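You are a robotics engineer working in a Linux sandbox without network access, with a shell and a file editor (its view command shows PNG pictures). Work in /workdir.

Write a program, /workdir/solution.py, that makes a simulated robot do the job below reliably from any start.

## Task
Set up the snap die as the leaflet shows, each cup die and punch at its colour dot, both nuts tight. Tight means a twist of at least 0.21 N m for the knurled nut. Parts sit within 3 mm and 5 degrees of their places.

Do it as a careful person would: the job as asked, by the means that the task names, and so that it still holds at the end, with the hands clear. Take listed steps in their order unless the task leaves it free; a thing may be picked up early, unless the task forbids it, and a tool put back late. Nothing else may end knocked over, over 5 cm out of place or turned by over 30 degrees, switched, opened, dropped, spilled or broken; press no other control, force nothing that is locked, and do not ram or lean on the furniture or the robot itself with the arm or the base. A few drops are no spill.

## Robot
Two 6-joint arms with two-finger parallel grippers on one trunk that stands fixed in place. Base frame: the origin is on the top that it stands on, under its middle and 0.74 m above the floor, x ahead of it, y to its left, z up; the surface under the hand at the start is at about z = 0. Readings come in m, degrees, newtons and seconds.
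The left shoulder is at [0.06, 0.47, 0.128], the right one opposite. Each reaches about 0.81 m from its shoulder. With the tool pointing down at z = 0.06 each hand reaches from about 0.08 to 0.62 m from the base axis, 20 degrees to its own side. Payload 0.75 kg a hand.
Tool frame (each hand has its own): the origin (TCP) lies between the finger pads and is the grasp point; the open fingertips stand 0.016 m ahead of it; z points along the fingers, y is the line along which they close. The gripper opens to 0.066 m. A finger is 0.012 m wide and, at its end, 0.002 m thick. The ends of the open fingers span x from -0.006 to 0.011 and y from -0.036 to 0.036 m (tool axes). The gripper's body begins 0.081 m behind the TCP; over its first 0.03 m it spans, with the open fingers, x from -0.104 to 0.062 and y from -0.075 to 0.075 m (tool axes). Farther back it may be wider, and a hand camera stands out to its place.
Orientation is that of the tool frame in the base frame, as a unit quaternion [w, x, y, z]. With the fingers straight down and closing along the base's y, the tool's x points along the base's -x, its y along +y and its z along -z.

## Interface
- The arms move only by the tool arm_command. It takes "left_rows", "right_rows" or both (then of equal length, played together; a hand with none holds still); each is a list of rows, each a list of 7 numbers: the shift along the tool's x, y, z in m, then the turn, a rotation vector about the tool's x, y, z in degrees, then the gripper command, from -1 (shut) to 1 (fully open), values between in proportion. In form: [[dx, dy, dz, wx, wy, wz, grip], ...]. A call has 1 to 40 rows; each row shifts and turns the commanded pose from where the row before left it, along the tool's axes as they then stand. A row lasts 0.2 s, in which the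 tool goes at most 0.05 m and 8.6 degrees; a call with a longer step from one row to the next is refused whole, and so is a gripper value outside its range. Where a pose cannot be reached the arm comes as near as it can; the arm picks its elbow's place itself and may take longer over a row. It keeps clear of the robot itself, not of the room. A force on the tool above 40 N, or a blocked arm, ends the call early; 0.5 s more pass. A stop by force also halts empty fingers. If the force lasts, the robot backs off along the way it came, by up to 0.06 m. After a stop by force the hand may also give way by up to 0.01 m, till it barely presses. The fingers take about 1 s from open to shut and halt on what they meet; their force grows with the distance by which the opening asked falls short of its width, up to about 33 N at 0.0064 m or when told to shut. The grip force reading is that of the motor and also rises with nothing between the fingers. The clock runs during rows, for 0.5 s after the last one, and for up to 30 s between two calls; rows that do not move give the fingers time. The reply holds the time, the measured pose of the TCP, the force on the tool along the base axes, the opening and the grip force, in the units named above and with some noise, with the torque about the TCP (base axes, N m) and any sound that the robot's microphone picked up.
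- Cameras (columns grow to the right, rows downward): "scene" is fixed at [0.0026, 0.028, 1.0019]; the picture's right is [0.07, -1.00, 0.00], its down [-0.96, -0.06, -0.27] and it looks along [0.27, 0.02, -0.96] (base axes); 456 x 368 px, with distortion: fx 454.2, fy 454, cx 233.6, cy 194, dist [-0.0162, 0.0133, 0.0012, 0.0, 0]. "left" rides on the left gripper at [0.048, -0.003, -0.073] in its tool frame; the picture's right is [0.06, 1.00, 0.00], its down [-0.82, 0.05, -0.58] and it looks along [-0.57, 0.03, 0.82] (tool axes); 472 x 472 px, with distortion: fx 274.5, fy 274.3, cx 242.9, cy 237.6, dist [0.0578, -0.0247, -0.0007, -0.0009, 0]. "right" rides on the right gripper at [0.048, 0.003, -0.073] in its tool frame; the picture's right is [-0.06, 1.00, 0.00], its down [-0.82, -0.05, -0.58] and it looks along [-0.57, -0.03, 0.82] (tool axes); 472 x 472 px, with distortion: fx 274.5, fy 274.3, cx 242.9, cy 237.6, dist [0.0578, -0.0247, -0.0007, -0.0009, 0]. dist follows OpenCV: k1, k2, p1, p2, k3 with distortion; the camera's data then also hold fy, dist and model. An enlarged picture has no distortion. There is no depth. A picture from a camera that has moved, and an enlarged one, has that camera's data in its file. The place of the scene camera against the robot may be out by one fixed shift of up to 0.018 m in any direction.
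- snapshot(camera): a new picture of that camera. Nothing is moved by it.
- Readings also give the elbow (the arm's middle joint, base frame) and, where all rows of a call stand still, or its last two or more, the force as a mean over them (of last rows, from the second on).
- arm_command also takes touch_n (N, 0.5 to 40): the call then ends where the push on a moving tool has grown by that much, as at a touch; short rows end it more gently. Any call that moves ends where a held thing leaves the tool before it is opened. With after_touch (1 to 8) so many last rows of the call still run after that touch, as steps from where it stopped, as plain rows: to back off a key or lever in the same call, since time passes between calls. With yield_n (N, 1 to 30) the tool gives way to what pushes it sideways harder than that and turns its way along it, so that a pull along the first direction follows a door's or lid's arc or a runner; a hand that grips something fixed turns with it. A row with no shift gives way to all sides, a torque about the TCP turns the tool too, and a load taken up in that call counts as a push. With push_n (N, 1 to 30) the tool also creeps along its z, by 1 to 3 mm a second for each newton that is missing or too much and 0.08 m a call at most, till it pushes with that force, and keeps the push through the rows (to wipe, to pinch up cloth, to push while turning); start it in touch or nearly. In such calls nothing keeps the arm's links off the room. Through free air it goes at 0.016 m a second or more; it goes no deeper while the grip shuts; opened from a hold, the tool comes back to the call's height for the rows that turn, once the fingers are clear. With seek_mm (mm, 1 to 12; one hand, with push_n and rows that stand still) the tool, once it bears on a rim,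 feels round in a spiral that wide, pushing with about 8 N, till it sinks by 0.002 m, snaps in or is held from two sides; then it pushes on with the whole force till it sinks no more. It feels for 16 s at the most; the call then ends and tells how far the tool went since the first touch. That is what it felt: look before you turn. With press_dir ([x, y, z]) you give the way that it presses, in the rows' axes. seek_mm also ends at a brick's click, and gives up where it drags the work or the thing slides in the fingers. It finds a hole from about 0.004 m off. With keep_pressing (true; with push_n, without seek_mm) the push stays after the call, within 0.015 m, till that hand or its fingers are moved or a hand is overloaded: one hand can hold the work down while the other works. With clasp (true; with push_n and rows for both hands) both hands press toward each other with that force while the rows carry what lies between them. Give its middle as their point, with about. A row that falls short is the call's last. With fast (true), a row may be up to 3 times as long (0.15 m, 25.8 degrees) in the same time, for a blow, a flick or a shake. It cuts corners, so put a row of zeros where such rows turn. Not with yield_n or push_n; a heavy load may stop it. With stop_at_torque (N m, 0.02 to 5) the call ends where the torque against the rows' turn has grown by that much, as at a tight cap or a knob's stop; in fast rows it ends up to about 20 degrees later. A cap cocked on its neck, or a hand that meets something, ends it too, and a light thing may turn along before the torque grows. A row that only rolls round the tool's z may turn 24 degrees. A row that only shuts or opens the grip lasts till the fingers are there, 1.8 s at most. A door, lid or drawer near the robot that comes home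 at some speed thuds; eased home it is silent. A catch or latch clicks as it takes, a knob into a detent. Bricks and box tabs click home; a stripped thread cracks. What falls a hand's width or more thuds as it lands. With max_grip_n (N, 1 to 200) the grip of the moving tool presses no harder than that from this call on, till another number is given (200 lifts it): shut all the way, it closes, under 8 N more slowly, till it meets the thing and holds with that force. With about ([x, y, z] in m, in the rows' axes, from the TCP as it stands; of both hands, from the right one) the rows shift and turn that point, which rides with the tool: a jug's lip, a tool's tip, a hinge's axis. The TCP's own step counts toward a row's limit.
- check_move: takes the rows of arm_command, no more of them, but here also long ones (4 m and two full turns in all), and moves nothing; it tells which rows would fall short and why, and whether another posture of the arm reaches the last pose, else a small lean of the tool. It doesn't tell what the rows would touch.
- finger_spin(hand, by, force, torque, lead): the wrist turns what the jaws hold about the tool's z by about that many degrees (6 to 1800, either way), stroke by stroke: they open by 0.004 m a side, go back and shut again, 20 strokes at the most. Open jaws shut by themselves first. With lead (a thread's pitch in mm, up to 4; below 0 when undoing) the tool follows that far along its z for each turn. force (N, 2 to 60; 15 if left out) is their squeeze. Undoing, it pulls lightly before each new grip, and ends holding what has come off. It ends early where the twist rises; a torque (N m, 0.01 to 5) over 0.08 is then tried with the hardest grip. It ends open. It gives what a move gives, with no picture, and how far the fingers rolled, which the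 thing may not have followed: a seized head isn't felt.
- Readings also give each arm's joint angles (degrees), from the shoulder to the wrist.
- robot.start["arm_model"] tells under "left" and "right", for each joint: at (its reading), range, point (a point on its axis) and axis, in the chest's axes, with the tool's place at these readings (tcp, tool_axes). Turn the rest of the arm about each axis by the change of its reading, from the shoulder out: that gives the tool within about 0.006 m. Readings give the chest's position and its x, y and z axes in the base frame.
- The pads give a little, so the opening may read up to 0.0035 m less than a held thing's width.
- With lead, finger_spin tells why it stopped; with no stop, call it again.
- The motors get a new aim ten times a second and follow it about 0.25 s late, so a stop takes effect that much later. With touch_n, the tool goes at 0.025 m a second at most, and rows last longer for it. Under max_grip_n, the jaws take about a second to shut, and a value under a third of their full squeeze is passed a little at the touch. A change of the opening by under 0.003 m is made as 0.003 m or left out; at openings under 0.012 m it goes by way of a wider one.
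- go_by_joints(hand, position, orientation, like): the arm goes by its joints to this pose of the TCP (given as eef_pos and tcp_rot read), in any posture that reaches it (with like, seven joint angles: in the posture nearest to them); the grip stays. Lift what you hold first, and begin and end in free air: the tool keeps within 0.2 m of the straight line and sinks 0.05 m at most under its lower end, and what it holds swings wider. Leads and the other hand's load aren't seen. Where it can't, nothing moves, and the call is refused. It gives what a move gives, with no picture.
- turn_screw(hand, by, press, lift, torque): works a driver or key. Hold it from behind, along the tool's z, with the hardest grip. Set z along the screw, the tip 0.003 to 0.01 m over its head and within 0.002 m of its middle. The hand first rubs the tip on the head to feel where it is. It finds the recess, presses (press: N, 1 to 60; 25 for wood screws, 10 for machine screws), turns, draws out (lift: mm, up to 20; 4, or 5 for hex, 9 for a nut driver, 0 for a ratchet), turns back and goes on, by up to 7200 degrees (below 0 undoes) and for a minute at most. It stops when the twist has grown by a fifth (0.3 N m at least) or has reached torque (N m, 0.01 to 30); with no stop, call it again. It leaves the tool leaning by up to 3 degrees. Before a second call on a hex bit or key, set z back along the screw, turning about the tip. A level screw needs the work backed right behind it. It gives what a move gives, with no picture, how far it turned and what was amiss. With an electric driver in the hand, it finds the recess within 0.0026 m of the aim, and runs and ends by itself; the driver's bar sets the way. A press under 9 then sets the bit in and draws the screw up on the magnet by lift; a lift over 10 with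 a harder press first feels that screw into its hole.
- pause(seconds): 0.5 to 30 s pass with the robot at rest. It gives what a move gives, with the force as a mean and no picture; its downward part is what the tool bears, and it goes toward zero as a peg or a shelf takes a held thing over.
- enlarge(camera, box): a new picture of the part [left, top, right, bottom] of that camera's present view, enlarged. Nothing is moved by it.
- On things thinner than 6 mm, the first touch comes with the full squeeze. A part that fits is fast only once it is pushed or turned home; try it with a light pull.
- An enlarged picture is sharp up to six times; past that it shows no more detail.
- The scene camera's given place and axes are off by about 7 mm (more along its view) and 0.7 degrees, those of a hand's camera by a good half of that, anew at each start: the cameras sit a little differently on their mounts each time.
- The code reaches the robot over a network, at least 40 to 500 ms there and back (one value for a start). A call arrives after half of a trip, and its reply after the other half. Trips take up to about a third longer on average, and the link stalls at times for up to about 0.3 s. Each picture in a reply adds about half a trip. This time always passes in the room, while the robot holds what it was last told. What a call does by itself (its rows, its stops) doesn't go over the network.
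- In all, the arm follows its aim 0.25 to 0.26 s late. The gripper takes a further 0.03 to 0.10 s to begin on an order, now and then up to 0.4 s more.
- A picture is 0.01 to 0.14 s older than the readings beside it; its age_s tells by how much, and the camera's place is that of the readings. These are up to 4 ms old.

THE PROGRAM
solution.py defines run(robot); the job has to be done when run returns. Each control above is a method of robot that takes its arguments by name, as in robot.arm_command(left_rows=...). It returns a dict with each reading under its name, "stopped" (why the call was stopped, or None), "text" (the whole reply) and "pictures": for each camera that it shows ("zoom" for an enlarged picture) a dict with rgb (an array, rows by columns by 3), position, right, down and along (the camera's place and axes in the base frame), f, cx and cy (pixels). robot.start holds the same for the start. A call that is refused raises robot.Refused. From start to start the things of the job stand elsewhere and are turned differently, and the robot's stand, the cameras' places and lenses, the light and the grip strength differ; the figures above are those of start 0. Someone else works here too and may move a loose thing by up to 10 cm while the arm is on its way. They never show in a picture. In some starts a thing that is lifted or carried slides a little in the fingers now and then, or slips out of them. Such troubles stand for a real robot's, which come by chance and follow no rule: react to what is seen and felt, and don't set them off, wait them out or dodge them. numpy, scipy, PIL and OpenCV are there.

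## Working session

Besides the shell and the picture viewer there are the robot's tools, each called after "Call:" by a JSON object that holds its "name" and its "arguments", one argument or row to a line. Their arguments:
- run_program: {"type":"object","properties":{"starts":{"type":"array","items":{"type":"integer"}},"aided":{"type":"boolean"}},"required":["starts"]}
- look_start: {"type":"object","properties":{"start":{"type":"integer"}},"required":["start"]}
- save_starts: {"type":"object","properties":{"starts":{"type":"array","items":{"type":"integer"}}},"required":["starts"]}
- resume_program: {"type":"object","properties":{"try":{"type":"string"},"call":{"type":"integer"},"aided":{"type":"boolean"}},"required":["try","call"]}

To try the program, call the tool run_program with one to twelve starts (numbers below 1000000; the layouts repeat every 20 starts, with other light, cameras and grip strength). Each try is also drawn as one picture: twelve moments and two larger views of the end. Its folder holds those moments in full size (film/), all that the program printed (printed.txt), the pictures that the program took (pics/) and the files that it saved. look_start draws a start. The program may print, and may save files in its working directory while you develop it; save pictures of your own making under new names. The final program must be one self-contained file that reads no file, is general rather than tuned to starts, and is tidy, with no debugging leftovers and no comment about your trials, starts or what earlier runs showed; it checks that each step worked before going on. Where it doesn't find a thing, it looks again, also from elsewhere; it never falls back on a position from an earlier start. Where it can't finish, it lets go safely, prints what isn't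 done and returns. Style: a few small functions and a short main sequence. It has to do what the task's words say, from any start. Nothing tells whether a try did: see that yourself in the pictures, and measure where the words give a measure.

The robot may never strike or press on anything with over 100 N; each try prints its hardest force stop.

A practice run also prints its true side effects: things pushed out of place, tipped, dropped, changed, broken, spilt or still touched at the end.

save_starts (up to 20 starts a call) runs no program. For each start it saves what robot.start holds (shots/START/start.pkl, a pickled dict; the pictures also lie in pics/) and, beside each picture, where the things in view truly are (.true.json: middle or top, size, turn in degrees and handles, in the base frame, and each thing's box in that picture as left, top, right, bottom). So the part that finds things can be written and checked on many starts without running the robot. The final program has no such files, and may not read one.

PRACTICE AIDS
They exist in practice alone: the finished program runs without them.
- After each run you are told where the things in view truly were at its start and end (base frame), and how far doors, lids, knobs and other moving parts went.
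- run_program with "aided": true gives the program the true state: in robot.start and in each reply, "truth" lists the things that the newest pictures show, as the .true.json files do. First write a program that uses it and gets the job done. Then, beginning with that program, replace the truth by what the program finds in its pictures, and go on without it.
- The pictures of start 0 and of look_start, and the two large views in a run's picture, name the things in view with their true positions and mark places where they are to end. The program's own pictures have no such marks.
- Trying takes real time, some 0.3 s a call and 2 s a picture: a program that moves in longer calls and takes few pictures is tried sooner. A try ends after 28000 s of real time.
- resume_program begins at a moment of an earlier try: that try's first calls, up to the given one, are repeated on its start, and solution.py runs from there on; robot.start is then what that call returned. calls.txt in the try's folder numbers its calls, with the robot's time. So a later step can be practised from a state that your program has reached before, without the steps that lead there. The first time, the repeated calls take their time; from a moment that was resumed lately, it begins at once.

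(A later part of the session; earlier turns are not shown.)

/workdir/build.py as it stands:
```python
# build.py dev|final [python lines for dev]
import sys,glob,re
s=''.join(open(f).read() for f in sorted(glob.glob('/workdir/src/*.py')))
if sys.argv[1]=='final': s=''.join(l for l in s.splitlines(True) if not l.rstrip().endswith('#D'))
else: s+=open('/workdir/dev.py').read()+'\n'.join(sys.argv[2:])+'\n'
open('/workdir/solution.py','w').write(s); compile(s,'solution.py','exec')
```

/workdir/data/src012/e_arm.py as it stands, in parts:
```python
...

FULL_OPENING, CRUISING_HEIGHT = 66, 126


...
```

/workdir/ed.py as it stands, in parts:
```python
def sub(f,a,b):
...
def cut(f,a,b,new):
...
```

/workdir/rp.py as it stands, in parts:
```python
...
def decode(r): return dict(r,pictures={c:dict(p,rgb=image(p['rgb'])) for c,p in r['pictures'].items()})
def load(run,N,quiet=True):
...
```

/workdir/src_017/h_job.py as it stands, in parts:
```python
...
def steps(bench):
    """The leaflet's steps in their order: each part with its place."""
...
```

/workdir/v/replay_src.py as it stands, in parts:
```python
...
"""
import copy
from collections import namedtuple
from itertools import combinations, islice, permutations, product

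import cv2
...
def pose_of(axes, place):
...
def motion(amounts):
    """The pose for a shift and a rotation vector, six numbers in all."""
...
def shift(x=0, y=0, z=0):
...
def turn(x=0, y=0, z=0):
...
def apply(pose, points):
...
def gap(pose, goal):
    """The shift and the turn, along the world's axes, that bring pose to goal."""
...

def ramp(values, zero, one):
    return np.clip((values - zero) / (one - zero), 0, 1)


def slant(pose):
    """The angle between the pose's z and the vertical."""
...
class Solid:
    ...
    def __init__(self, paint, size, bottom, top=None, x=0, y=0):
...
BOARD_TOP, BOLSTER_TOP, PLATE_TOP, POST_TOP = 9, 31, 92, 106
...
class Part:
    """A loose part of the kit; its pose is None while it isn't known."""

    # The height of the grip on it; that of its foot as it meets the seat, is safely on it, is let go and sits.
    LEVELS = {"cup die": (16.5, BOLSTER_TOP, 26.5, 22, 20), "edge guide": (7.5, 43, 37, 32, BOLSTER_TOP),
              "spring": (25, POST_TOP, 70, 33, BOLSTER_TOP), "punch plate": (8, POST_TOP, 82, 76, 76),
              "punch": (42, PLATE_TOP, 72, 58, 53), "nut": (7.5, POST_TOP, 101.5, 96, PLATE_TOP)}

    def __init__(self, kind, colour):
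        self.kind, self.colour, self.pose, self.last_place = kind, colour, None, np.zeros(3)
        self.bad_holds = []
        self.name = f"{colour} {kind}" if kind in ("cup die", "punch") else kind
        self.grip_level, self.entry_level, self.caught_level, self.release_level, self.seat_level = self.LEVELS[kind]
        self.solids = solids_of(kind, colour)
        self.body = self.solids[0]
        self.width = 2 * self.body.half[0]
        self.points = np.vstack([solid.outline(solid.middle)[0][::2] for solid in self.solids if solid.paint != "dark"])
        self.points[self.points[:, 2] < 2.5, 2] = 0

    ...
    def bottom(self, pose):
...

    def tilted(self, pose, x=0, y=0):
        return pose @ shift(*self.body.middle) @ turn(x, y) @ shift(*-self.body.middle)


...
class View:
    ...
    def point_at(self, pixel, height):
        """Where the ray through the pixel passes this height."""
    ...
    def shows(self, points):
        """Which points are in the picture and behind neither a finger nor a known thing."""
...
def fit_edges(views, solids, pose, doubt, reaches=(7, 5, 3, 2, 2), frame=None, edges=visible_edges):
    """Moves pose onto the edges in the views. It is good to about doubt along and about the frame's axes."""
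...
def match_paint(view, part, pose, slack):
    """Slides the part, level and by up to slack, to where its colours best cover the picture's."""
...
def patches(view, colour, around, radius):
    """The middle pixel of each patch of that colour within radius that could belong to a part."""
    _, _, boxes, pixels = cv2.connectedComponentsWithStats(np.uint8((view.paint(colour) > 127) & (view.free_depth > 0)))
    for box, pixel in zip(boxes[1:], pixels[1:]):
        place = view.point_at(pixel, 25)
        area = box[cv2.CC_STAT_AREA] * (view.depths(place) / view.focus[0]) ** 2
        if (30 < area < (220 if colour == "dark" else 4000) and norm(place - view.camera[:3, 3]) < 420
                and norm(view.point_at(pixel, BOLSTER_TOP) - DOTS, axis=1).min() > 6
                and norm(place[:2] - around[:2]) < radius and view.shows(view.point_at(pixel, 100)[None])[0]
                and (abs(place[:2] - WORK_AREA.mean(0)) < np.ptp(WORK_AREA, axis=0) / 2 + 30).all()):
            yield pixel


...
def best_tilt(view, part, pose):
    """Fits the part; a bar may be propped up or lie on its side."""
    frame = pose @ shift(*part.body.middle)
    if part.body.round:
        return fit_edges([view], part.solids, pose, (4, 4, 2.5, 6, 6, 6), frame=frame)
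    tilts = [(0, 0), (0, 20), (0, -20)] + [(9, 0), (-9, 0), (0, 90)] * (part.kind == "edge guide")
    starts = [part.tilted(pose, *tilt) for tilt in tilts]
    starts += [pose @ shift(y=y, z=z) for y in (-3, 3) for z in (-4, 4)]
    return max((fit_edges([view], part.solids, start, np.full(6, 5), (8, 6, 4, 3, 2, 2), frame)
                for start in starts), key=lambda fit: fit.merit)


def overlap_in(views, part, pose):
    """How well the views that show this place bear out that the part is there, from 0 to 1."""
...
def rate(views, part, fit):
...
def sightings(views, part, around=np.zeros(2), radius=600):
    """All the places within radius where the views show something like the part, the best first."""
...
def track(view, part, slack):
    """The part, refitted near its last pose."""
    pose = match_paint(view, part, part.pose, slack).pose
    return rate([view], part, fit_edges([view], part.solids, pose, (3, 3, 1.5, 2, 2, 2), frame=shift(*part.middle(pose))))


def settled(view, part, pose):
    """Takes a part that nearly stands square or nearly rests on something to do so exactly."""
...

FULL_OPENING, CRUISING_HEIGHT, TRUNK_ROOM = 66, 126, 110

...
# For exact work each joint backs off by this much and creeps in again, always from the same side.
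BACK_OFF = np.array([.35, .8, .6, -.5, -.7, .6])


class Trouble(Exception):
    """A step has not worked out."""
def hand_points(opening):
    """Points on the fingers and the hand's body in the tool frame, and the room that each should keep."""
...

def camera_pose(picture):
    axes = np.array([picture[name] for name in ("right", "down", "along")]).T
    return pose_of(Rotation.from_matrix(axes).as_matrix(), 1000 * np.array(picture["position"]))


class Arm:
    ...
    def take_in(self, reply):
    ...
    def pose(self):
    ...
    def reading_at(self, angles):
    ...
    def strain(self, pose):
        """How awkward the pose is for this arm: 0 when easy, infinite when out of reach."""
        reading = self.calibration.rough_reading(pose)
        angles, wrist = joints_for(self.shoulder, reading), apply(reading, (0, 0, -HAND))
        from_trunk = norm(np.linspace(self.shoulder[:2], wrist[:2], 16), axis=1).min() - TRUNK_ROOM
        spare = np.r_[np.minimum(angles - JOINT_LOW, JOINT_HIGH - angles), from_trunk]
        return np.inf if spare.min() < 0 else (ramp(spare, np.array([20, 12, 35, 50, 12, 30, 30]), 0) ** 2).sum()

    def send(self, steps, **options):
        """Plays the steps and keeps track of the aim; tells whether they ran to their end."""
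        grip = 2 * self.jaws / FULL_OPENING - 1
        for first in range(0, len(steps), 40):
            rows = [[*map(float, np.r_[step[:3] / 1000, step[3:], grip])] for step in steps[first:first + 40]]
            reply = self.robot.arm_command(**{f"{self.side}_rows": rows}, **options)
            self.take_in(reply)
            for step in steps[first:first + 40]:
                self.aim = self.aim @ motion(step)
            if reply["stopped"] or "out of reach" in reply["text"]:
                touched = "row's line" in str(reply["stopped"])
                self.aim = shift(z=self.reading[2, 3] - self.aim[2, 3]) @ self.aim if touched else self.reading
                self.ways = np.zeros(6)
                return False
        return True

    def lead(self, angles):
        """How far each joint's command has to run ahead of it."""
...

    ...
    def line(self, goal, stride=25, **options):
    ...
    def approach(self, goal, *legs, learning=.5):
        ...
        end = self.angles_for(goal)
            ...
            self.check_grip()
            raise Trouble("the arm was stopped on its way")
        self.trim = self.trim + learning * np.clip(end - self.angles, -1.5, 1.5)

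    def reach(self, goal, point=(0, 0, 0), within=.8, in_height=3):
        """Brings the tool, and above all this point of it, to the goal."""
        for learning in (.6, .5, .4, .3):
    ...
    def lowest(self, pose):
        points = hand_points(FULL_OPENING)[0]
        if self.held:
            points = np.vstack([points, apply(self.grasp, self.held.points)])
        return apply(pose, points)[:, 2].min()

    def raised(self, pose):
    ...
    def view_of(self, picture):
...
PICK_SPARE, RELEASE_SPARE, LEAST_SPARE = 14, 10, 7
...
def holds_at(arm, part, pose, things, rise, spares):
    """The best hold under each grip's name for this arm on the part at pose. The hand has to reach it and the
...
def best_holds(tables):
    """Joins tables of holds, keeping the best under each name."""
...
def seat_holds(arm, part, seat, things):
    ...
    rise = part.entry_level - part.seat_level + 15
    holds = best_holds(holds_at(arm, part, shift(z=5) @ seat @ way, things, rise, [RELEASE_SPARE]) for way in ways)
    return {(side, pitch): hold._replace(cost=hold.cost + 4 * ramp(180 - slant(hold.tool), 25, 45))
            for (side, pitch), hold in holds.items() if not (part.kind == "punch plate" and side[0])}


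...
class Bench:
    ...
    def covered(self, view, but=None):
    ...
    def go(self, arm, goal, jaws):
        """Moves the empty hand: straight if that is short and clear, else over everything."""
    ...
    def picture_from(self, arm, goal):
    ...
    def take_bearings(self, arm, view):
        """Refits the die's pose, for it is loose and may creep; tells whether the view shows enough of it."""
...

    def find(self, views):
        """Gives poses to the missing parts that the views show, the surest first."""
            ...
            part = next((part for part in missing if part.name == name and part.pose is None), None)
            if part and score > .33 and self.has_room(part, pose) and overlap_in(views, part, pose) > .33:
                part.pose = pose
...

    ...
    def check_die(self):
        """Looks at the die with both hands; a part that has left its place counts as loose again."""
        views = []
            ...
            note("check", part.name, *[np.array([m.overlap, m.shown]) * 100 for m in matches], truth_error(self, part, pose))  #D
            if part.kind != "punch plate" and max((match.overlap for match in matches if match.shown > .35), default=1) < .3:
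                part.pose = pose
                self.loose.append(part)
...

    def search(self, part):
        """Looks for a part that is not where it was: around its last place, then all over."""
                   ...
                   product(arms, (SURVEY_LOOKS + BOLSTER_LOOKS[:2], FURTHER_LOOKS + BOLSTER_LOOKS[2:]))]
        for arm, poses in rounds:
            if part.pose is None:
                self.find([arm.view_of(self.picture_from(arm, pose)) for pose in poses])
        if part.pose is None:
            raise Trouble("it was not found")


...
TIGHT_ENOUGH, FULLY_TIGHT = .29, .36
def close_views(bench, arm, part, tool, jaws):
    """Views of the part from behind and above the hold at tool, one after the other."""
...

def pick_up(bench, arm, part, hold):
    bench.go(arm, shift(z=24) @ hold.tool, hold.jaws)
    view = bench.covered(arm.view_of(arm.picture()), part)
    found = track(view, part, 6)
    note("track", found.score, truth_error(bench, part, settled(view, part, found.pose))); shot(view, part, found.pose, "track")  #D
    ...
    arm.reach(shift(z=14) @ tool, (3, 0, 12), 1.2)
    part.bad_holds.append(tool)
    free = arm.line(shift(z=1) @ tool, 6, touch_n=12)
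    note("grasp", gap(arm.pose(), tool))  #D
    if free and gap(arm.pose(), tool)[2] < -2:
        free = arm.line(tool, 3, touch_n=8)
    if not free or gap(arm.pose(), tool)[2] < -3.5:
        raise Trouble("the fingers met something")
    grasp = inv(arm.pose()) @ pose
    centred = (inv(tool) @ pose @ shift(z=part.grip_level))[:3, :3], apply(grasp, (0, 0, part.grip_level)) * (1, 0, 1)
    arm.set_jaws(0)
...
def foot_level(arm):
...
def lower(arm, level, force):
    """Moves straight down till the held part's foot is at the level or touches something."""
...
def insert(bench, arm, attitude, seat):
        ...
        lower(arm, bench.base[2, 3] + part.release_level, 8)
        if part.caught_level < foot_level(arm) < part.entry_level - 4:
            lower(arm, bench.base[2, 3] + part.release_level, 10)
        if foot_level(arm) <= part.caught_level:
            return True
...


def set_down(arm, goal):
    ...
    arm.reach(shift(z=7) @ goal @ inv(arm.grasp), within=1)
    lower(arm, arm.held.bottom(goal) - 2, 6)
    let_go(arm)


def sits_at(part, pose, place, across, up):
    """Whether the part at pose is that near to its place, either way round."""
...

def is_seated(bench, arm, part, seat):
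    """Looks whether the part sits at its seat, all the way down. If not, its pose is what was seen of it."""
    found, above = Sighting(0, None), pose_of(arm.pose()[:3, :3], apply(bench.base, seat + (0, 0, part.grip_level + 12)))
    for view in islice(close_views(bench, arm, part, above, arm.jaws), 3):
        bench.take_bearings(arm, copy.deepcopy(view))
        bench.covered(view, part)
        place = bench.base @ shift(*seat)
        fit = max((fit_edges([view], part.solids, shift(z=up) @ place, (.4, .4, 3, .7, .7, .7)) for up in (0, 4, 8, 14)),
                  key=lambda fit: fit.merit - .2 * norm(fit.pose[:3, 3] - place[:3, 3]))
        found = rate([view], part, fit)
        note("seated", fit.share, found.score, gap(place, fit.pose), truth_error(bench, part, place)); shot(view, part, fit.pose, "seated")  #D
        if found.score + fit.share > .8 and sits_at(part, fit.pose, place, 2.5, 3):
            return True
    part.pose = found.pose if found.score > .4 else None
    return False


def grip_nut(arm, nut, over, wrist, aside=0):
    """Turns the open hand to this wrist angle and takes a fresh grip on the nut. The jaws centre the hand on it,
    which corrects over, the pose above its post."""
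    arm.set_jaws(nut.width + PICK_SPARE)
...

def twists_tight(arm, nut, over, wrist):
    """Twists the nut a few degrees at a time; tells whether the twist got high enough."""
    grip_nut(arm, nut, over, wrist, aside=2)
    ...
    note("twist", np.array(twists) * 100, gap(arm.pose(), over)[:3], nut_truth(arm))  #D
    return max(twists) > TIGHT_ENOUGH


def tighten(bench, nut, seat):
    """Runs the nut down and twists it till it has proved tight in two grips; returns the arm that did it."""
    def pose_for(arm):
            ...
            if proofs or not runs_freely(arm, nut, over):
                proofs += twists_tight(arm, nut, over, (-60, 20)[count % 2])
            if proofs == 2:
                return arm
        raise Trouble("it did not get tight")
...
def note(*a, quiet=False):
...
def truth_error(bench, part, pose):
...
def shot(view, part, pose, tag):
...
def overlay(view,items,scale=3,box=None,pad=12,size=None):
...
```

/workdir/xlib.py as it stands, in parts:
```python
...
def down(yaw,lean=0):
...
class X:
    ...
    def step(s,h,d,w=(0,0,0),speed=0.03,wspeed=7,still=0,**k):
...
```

```bash
cd /workdir && cp -r src src_023 && cat ed.py && python - <<'E'
from ed import *
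sub('a','import copy\nfrom collections import namedtuple\nfrom itertools import combinations,','import copy\nimport re\nfrom collections import namedtuple\nfrom itertools import accumulate, combinations,')
cut('e','    def send(self, steps','    def lead(self','''    def send(self, steps, **options):
        """Plays the steps and keeps track of the aim; tells whether they ran to their end."""
        grip = 2 * self.jaws / FULL_OPENING - 1
        for some in (steps[first:first + 40] for first in range(0, len(steps), 40)):
            rows = [[*map(float, np.r_[step[:3] / 1000, step[3:], grip])] for step in some]
            reply = self.robot.arm_command(**{f"{self.side}_rows": rows}, **options)
            self.take_in(reply)
            *starts, self.aim = accumulate(map(motion, some), np.matmul, initial=self.aim)
            if reply["stopped"] or "out of reach" in reply["text"]:
                touch = re.search(r"row (\\d+).*row's line", str(reply["stopped"]))
                row = min(int(touch[1]), len(some)) - 1 if touch else None
                self.aim = self.reading if row is None else nearest_on(starts[row], some[row], self.reading)
                self.ways = np.zeros(6)
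                return False
        return True

''')
sub('a','def ramp(','''def nearest_on(start, step, pose):
    """The pose on the line of this step from start that is as far along as pose is."""
    share = apply(inv(start), pose[:3, 3]) @ step[:3] / (step[:3] @ step[:3] + 1e-6)
    return start @ motion(np.r_[share * step[:3], np.clip(share, 0, 1) * step[3:]])


def ramp(''')
sub('e','''        self.trim = self.trim + learning * np.clip(end - self.angles, -1.5, 1.5)
''','''        trim = self.trim + learning * np.clip(end - self.angles, -1.5, 1.5)
        self.trim = np.clip(trim, -LARGEST_TRIM, LARGEST_TRIM)
        self.aim = self.reading_at(end + self.trim) @ inv(self.reading_at(end + trim)) @ self.aim
''')
sub('e','''BACK_OFF = np.array([.35, .8, .6, -.5, -.7, .6])
''','''BACK_OFF = np.array([.35, .8, .6, -.5, -.7, .6])
# A joint that comes to rest off its goal has its command trimmed. What exceeds this is an error of the aim.
LARGEST_TRIM = np.array([.3, 1, .5, .4, .5, .5])
''')
sub('e','FULL_OPENING, CRUISING_HEIGHT, TRUNK_ROOM = 66, 126, 110','FULL_OPENING, CRUISING_HEIGHT = 66, 126\nARM_FROM_TRUNK, HAND_FROM_TRUNK = 110, 42')
sub('e','''        from_trunk = norm(np.linspace(self.shoulder[:2], wrist[:2], 16), axis=1).min() - TRUNK_ROOM
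''','''        from_trunk = min(norm(np.linspace(self.shoulder[:2], wrist[:2], 16), axis=1).min() - ARM_FROM_TRUNK,
                         norm(apply(reading, OPEN_HAND)[:, :2], axis=1).min() - HAND_FROM_TRUNK)
''')
sub('e','''def camera_pose(picture):''','''OPEN_HAND = hand_points(FULL_OPENING)[0]


def camera_pose(picture):''')
sub('e','''        points = hand_points(FULL_OPENING)[0]
        if self.held:
            points = np.vstack([points, apply(self.grasp, self.held.points)])
        return apply(pose, points)[:, 2].min()
''','''        points = np.vstack([OPEN_HAND, apply(self.grasp, self.held.points)]) if self.held else OPEN_HAND
        return apply(pose, points)[:, 2].min()
''')
# levels
cut('a','    # The height of the grip on it;','    def __init__(self, kind, colour)','''    # The height of the grip on it; that of its foot as it meets the seat, is safely on it, is lowered to and sits.
    # A part that is lowered to below its seat is pushed home before it is let go.
    LEVELS = {"cup die": (16.5, BOLSTER_TOP, 25.5, 10, 20), "edge guide": (7.5, 43, 37, 23, BOLSTER_TOP),
              "spring": (25, POST_TOP, 70, 31, BOLSTER_TOP), "punch plate": (8, POST_TOP, 82, 70, 76),
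              "punch": (42, PLATE_TOP, 72, 57, 53), "nut": (7.5, POST_TOP, 101.5, 96, PLATE_TOP)}

''')
sub('f','''    holds = best_holds(holds_at(arm, part, shift(z=5) @ seat @ way, things, rise, [RELEASE_SPARE]) for way in ways)
''','''    released = shift(z=5 if part.release_level > part.seat_level else 3) @ seat
    holds = best_holds(holds_at(arm, part, released @ way, things, rise, [RELEASE_SPARE]) for way in ways)
''')
# either way round
sub('a','''    def tilted(self, pose''','''    def either_way(self, pose):
        """The pose and, for a round part on its side, the same end for end."""
        middle, lies = self.middle(pose), self.body.round and 30 < slant(pose) < 150
        return [pose] + [shift(*middle) @ turn(z=180) @ shift(*-middle) @ pose] * int(lies)

    def tilted(self, pose''')
sub('d','''    if part.body.round:
        return fit_edges([view], part.solids, pose, (4, 4, 2.5, 6, 6, 6), frame=frame)
''','''    if part.body.round:
        return max((fit_edges([view], part.solids, start, (4, 4, 2.5, 6, 6, 6), frame=frame)
                    for start in part.either_way(pose)), key=lambda fit: fit.merit)
''')
sub('d','''"""Fits the part; a bar may be propped up or lie on its side."""''','''"""Fits the part; it may lie the other way round, and a bar may be propped up or on its side."""''')
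sub('d','''    pose = match_paint(view, part, part.pose, slack).pose
    return rate([view], part, fit_edges([view], part.solids, pose, (3, 3, 1.5, 2, 2, 2), frame=shift(*part.middle(pose))))
''','''    starts = [match_paint(view, part, pose, slack).pose for pose in part.either_way(part.pose)]
    fits = [fit_edges([view], part.solids, start, (3, 3, 1.5, 2, 2, 2), frame=shift(*part.middle(start))) for start in starts]
    note("ways", *[np.array([fit.merit, 100 * fit.share, 100 * rate([view], part, fit).score]) for fit in fits], quiet=True)  #D
    return rate([view], part, max(fits, key=lambda fit: fit.merit))
''')
# picking
cut('h','def pick_up(','    view = bench.covered','''def pick_up(bench, arm, part, hold):
    part.bad_holds.append(hold.tool)
    bench.go(arm, shift(z=24) @ hold.tool, hold.jaws)
''')
cut('h','    part.bad_holds.append(tool)\n','    grasp = inv(arm.pose()) @ pose','''    arm.line(shift(z=1) @ tool, 6, touch_n=12)
    note("grasp", gap(arm.pose(), tool))  #D
    if gap(arm.pose(), tool)[2] < -2:
        arm.line(shift(z=gap(arm.pose(), tool)[2] - .5) @ arm.pose(), 3, touch_n=10)
        note("grasp", gap(arm.pose(), tool))  #D
    if gap(arm.pose(), tool)[2] < -3.5:
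        raise Trouble("the fingers met something")
''')
sub('h','''        if part.caught_level < foot_level(arm) < part.entry_level - 4:
            lower(arm, bench.base[2, 3] + part.release_level, 10)
''','''        if part.caught_level - 2 < foot_level(arm) < part.entry_level - 4:
            lower(arm, bench.base[2, 3] + part.release_level, 10)
''')
sub('h','lower(arm, arm.held.bottom(goal) - 2, 6)','lower(arm, arm.held.bottom(goal) - 4, 6)')
cut('h','def is_seated(','def grip_nut','''def is_seated(bench, arm, part, seat):
    """Looks whether the part sits at its seat, all the way down. If not, its pose is what was seen of it."""
    above = pose_of(arm.pose()[:3, :3], apply(bench.base, seat + (0, 0, part.grip_level + 12)))
    part.pose, doubts = None, 0
    for view in islice(close_views(bench, arm, part, above, arm.jaws), 4):
        bench.take_bearings(arm, copy.deepcopy(view))
        bench.covered(view, part)
        place = bench.base @ shift(*seat)
        fit = max((fit_edges([view], part.solids, shift(z=up) @ place, (.4, .4, 3, .7, .7, .7)) for up in (0, 4, 8, 14)),
                  key=lambda fit: fit.merit - .2 * norm(fit.pose[:3, 3] - place[:3, 3]))
        found = rate([view], part, fit)
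        note("seated", fit.share, found.score, gap(place, fit.pose), truth_error(bench, part, place)); shot(view, part, fit.pose, "seated")  #D
        if found.score + fit.share > .8:
            part.pose, doubts = fit.pose, doubts + (-1 if sits_at(part, fit.pose, place, 2.5, 3) else 1)
        if doubts in (-1, 2):
            break
    return doubts < 0


''')
sub('h','''    """Twists the nut a few degrees at a time; tells whether the twist got high enough."""''','''    """Twists the nut a few degrees at a time; returns the highest twist."""''')
sub('h','def twists_tight(','def twist_nut(')
sub('h','    return max(twists) > TIGHT_ENOUGH\n','    return max(twists)\n')
sub('h','''"""Runs the nut down and twists it till it has proved tight in two grips; returns the arm that did it."""''','''"""Runs the nut down and twists it till it is fully tight, or tight enough in two grips; returns the arm."""''')
sub('h','''                proofs += twists_tight(arm, nut, over, (-60, 20)[count % 2])
            if proofs == 2:
''','''                twist = twist_nut(arm, nut, over, (-60, 20)[count % 2])
                proofs += (twist > TIGHT_ENOUGH) + (twist >= FULLY_TIGHT)
            if proofs >= 2:
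''')
sub('g','''            if part.kind != "punch plate" and max((match.overlap for match in matches if match.shown > .35), default=1) < .3:
''','''            overlap = max((match.overlap for match in matches if match.shown > .35), default=1)
            if overlap < .3 and part.kind not in ("punch plate", "nut"):
''')
sub('g','''"""Looks at the die with both hands; a part that has left its place counts as loose again."""''','''"""Looks at the die with both hands; a small part that has left its place counts as loose again."""''')
# search
sub('g','    def find(self, views):','    def find(self, views, least_overlap=.33):')
sub('g','overlap_in(views, part, pose) > .33:','overlap_in(views, part, pose) > least_overlap:')
sub('g','''        for arm, poses in rounds:
            if part.pose is None:
                self.find([arm.view_of(self.picture_from(arm, pose)) for pose in poses])
        if part.pose is None:
            raise Trouble("it was not found")
''','''        for least_overlap, (arm, poses) in product((.33, .1), rounds):
            if part.pose is None:
                self.find([arm.view_of(self.picture_from(arm, pose)) for pose in poses], least_overlap)
        if part.pose is None:
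            raise Trouble(f"the {part.name} was not found")
''')
sub('h','''        try:
            if part.pose is None:
                bench.search(part)
            part.last_place = part.middle()
''','''        if part.pose is None:
            bench.search(part)
        try:
            part.last_place = part.middle()
''')
E
cat > t34.py <<'E'
import rp,cv2,numpy as np
G=rp.load('runs/023_start43',42); calls=G['calls']; bench=G['bench']; G['note']=lambda *a,**k:print('   ',*a); globals().update(G)
part=[p for p in bench.loose if p.name=='yellow cup die'][0]; arm=bench.arms[0]; tiles=[]
for i,P in ((85,(44,137)),(87,(44,137)),(89,(44,137)),(102,(-99,138)),(104,(-99,138)),(107,(-99,138))):
    arm.take_in(calls[i-2][2]); v=arm.view_of(dict(rp.decode(calls[i-1][2])['pictures']['left'],reading=arm.reading,opening=arm.opening))
    s=sightings([v],part,np.array(P),45); print(i,[('%.2f'%x.score,x.pose[:3,2].round(1)) for x in s[:3]])
    part.pose=s[0].pose; t=track(v,part,6); tiles.append(overlay(v,[(part.solids,settled(v,part,t.pose))],3,pad=25,size=220))
cv2.imwrite('v/a.png',np.hstack(tiles))
E
python t34.py
```

```text
def sub(f,a,b):
    f='/workdir/src/'+[x for x in __import__('os').listdir('/workdir/src') if x.startswith(f)][0]
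    s=open(f).read(); assert s.count(a)==1,(f,s.count(a),a); open(f,'w').write(s.replace(a,b))
def cut(f,a,b,new):
    f='/workdir/src/'+[x for x in __import__('os').listdir('/workdir/src') if x.startswith(f)][0]
    s=open(f).read(); assert s.count(a)==1,(f,a); i=s.index(a); j=s.index(b,i+1) if b else len(s); open(f,'w').write(s[:i]+new+s[j:])
85 []Traceback (most recent call last):
  File "/workdir/t34.py", line 7, in <module>
    part.pose=s[0].pose; t=track(v,part,6); tiles.append(overlay(v,[(part.solids,settled(v,part,t.pose))],3,pad=25,size=220))
              ~^^^
IndexError: list index out of range
```

View /workdir/v/a.png

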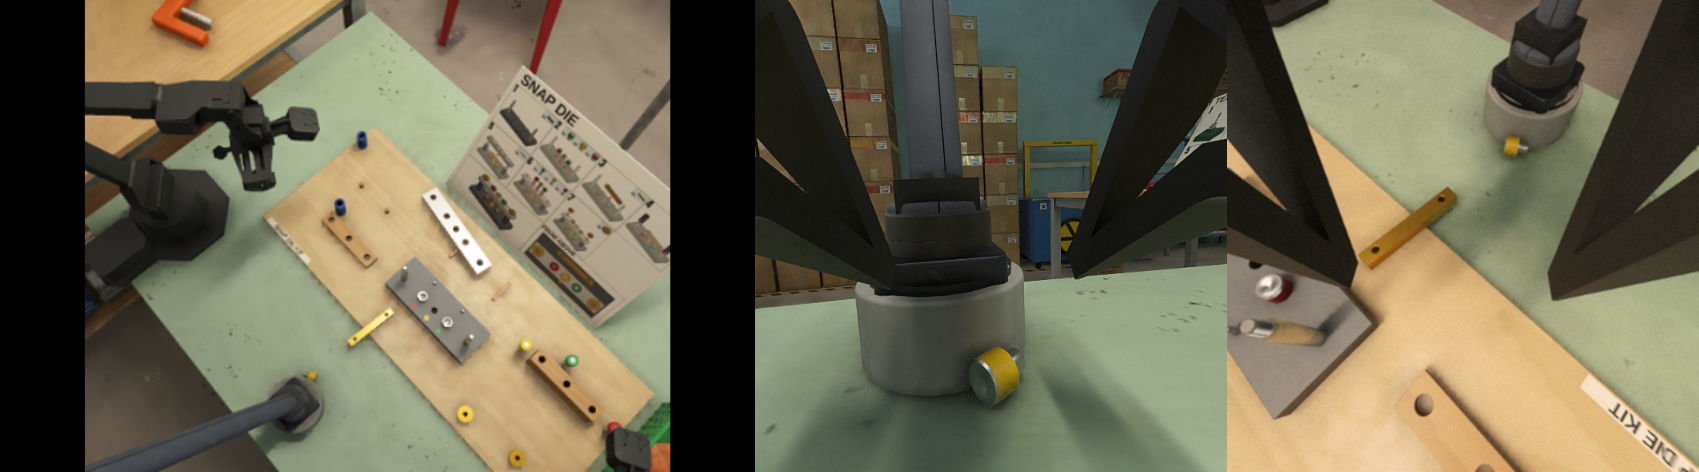

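```bash
cd /workdir && sed -i 's/((85,(44,137)),(87/((83,(44,137)),(87/; s/    part.pose=s\[0\].pose;/    if not s: continue\n    part.pose=s[0].pose;/' t34.py && python t34.py
```

```text
83 [('0.34', array([-1.,  0., -0.])), ('0.34', array([-1.,  0., -0.])), ('0.21', array([0. , 0.1, 1. ]))]
    ways [44.2 72.1 34. ] [33.8 60.4 40.8]
87 [('0.61', array([-1.,  0., -0.])), ('0.45', array([-1. , -0.2, -0. ])), ('0.19', array([-0.1, -0.2,  1. ]))]
    ways [43.1 70.6 60.9] [29.7 55.2 66. ]
89 [('0.69', array([-1. ,  0.1, -0. ])), ('0.66', array([-1. ,  0.1, -0. ]))]
    ways [44.7 71.4 69. ] [31.2 56.  69.2]
102 []
104 []
107 [('0.75', array([-0.7, -0.7, -0. ])), ('0.75', array([-0.7, -0.7,  0. ]))]
    ways [31.  56.1 74.7] [11.6 51.1 63.9]
```

```bash
cd /workdir && python - <<'E'
from ed import *
sub('d','''        place = view.point_at(pixel, 25)
''','''        place, nearer = view.point_at(pixel, 25), view.point_at(pixel, min(100, view.camera[2, 3] - 25))
''')
sub('d','view.shows(view.point_at(pixel, 100)[None])[0]','view.shows(nearer[None])[0]')
E
python t34.py
```

```text
83 [('0.34', array([-1.,  0., -0.])), ('0.34', array([-1.,  0., -0.])), ('0.21', array([0. , 0.1, 1. ]))]
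    ways [44.2 72.1 34. ] [33.8 60.4 40.8]
87 [('0.61', array([-1.,  0., -0.])), ('0.45', array([-1. , -0.2, -0. ])), ('0.19', array([-0.1, -0.2,  1. ]))]
    ways [43.1 70.6 60.9] [29.7 55.2 66. ]
89 [('0.69', array([-1. ,  0.1, -0. ])), ('0.66', array([-1. ,  0.1, -0. ]))]
    ways [44.7 71.4 69. ] [31.2 56.  69.2]
102 [('0.91', array([-0.7, -0.7, -0. ])), ('0.90', array([-0.7, -0.7, -0. ])), ('0.31', array([-0.1, -0. ,  1. ]))]
    ways [54.3 78.9 90.8] [36.  65.3 38.1]
104 [('0.79', array([-0.7, -0.7, -0. ])), ('0.56', array([-0.9, -0.4,  0.1])), ('0.24', array([0. , 0.1, 1. ]))]
    ways [41.7 65.3 78.7] [27.7 55.6 49.9]
107 [('0.75', array([-0.7, -0.7, -0. ])), ('0.75', array([-0.7, -0.7,  0. ]))]
    ways [31.  56.1 74.7] [11.6 51.1 63.9]
```

View /workdir/v/a.png

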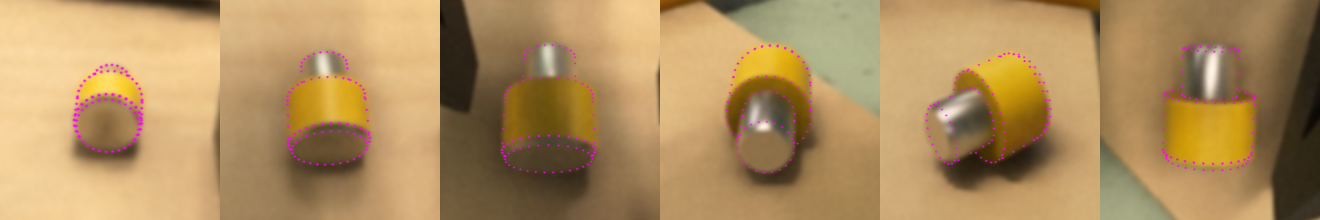

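```bash
cd /workdir && head -30 t7.py; (timeout 500 python t7.py 0 3 8 10 12 > v/o1.txt 2>&1 & timeout 500 python t7.py 1 7 13 14 19 > v/o2.txt 2>&1; wait); cut -c1-260 v/o1.txt v/o2.txt | head -30
```

```text
from t9 import *
def setup(s):
    b=bench_of(s); P=[]
    for k,c in [('cup die','red'),('edge guide','yellow'),('spring','blue'),('punch plate','dark'),('punch','red'),('nut','yellow')]:
        for t in sorted([t for t in TR[s%20] if t['name']==NM[k]],key=lambda t:-t['centre'][1]):
            c0=np.array(t['centre'])*1000-DEV['B']; tilt,yaw=t['tilt'],t['yaw']
            p=Part(k,c); att=np.eye(4) if p.body.round else turn(z=yaw-90)
            if tilt>=15: att=att@turn(y=tilt*(np.sign(att[0,0]) if k=='punch plate' else 1))
            p.pose=shift(*c0)@att@shift(z=-HT[k]/2); P.append(p)
    return b.arms,P
if __name__=='__main__':
  for s in map(int,sys.argv[1:]):
    arms,P=setup(s); fixed=list(BOLSTER); t0=time.time(); line=[]
    seats=[(DIE_X,-34),(DIE_X,34),(DIE_X,0),(PIN_X,0),(DIE_X,85),(DIE_X,-85),(DIE_X,0),(DIE_X,0),(DIE_X,-34),(DIE_X,34),(DIE_X,85),(DIE_X,-85)]
    for i,(p,xy) in enumerate(zip(P,seats)):
        seat=shift(*xy,p.seat_level); things=SURROUNDINGS+[(fixed+HOLDERS,np.eye(4))]+[(q.solids,q.pose) for q in P[i+1:]]; o=p.kind[-3:]; worst=0
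        for it in range(4):
            m=plan(arms,p,seat,things)
            if m.arm is None: o+=' FAIL'; worst=99; break
            ln=lambda t:np.degrees(np.arcsin(np.clip(t[2,0],-1,1)))
            o+=' %s%.0f/%.0f:%.1f'%(m.arm.side[0],ln(m.pick.tool),ln(m.place.tool),m.pick.cost+m.place.cost); worst=max(worst,m.pick.cost+m.place.cost+2*it)
            if m.to_seat: break
            p.pose=m.place.pose
        fixed+=[so.shifted(seat[:3,3]) for so in p.solids]
        if worst>1.5: line.append(o)
    print(s,len(P),*line,'%.0fs'%(time.time()-t0),sep='|',flush=True)
0|12|nch r-23/-23:1.6|nut l-23/-23:2.2|22s
3|12|ing l-7/-7:0.1 r-0/-0:0.0|25s
8|12|die l45/-44:5.4 l-45/45:5.2 l-0/-0:0.3|ide r30/-60:8.4 l-68/22:5.1|ate r-15/-15:2.0 r-7/-7:0.7|100s
10|12|ing l-7/-7:0.1 r-0/-0:0.0|25s
12|12|ing l-7/-7:0.1 r-0/-0:0.0|26s
1|12|23s
7|12|ing l-7/-7:0.1 r-0/-0:0.0|25s
13|12|ing l-7/-7:0.1 r-0/-0:0.0|25s
14|12|die r45/-45:5.2 r-45/45:5.2 r-0/-0:0.2|ing l-7/-7:0.1 r-0/-0:0.0|48s
19|12|ing l-7/-7:0.1 r-0/-0:0.0|27s
```

```bash
cd /workdir && python build.py dev && python -m py_compile solution.py && grep -c '' solution.py && grep -n 'nearest_on\|either_way\|least_overlap' solution.py | head -12; pgrep -af python | head -5
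```

```text
1646
64:def nearest_on(start, step, pose):
241:    def either_way(self, pose):
643:                    for start in part.either_way(pose)), key=lambda fit: fit.merit)
680:    starts = [match_paint(view, part, pose, slack).pose for pose in part.either_way(part.pose)]
792:                self.aim = self.reading if row is None else nearest_on(starts[row], some[row], self.reading)
1144:    def find(self, views, least_overlap=.33):
1153:            if part and score > .33 and self.has_room(part, pose) and overlap_in(views, part, pose) > least_overlap:
1199:        for least_overlap, (arm, poses) in product((.33, .1), rounds):
1201:                self.find([arm.view_of(self.picture_from(arm, pose)) for pose in poses], least_overlap)
```

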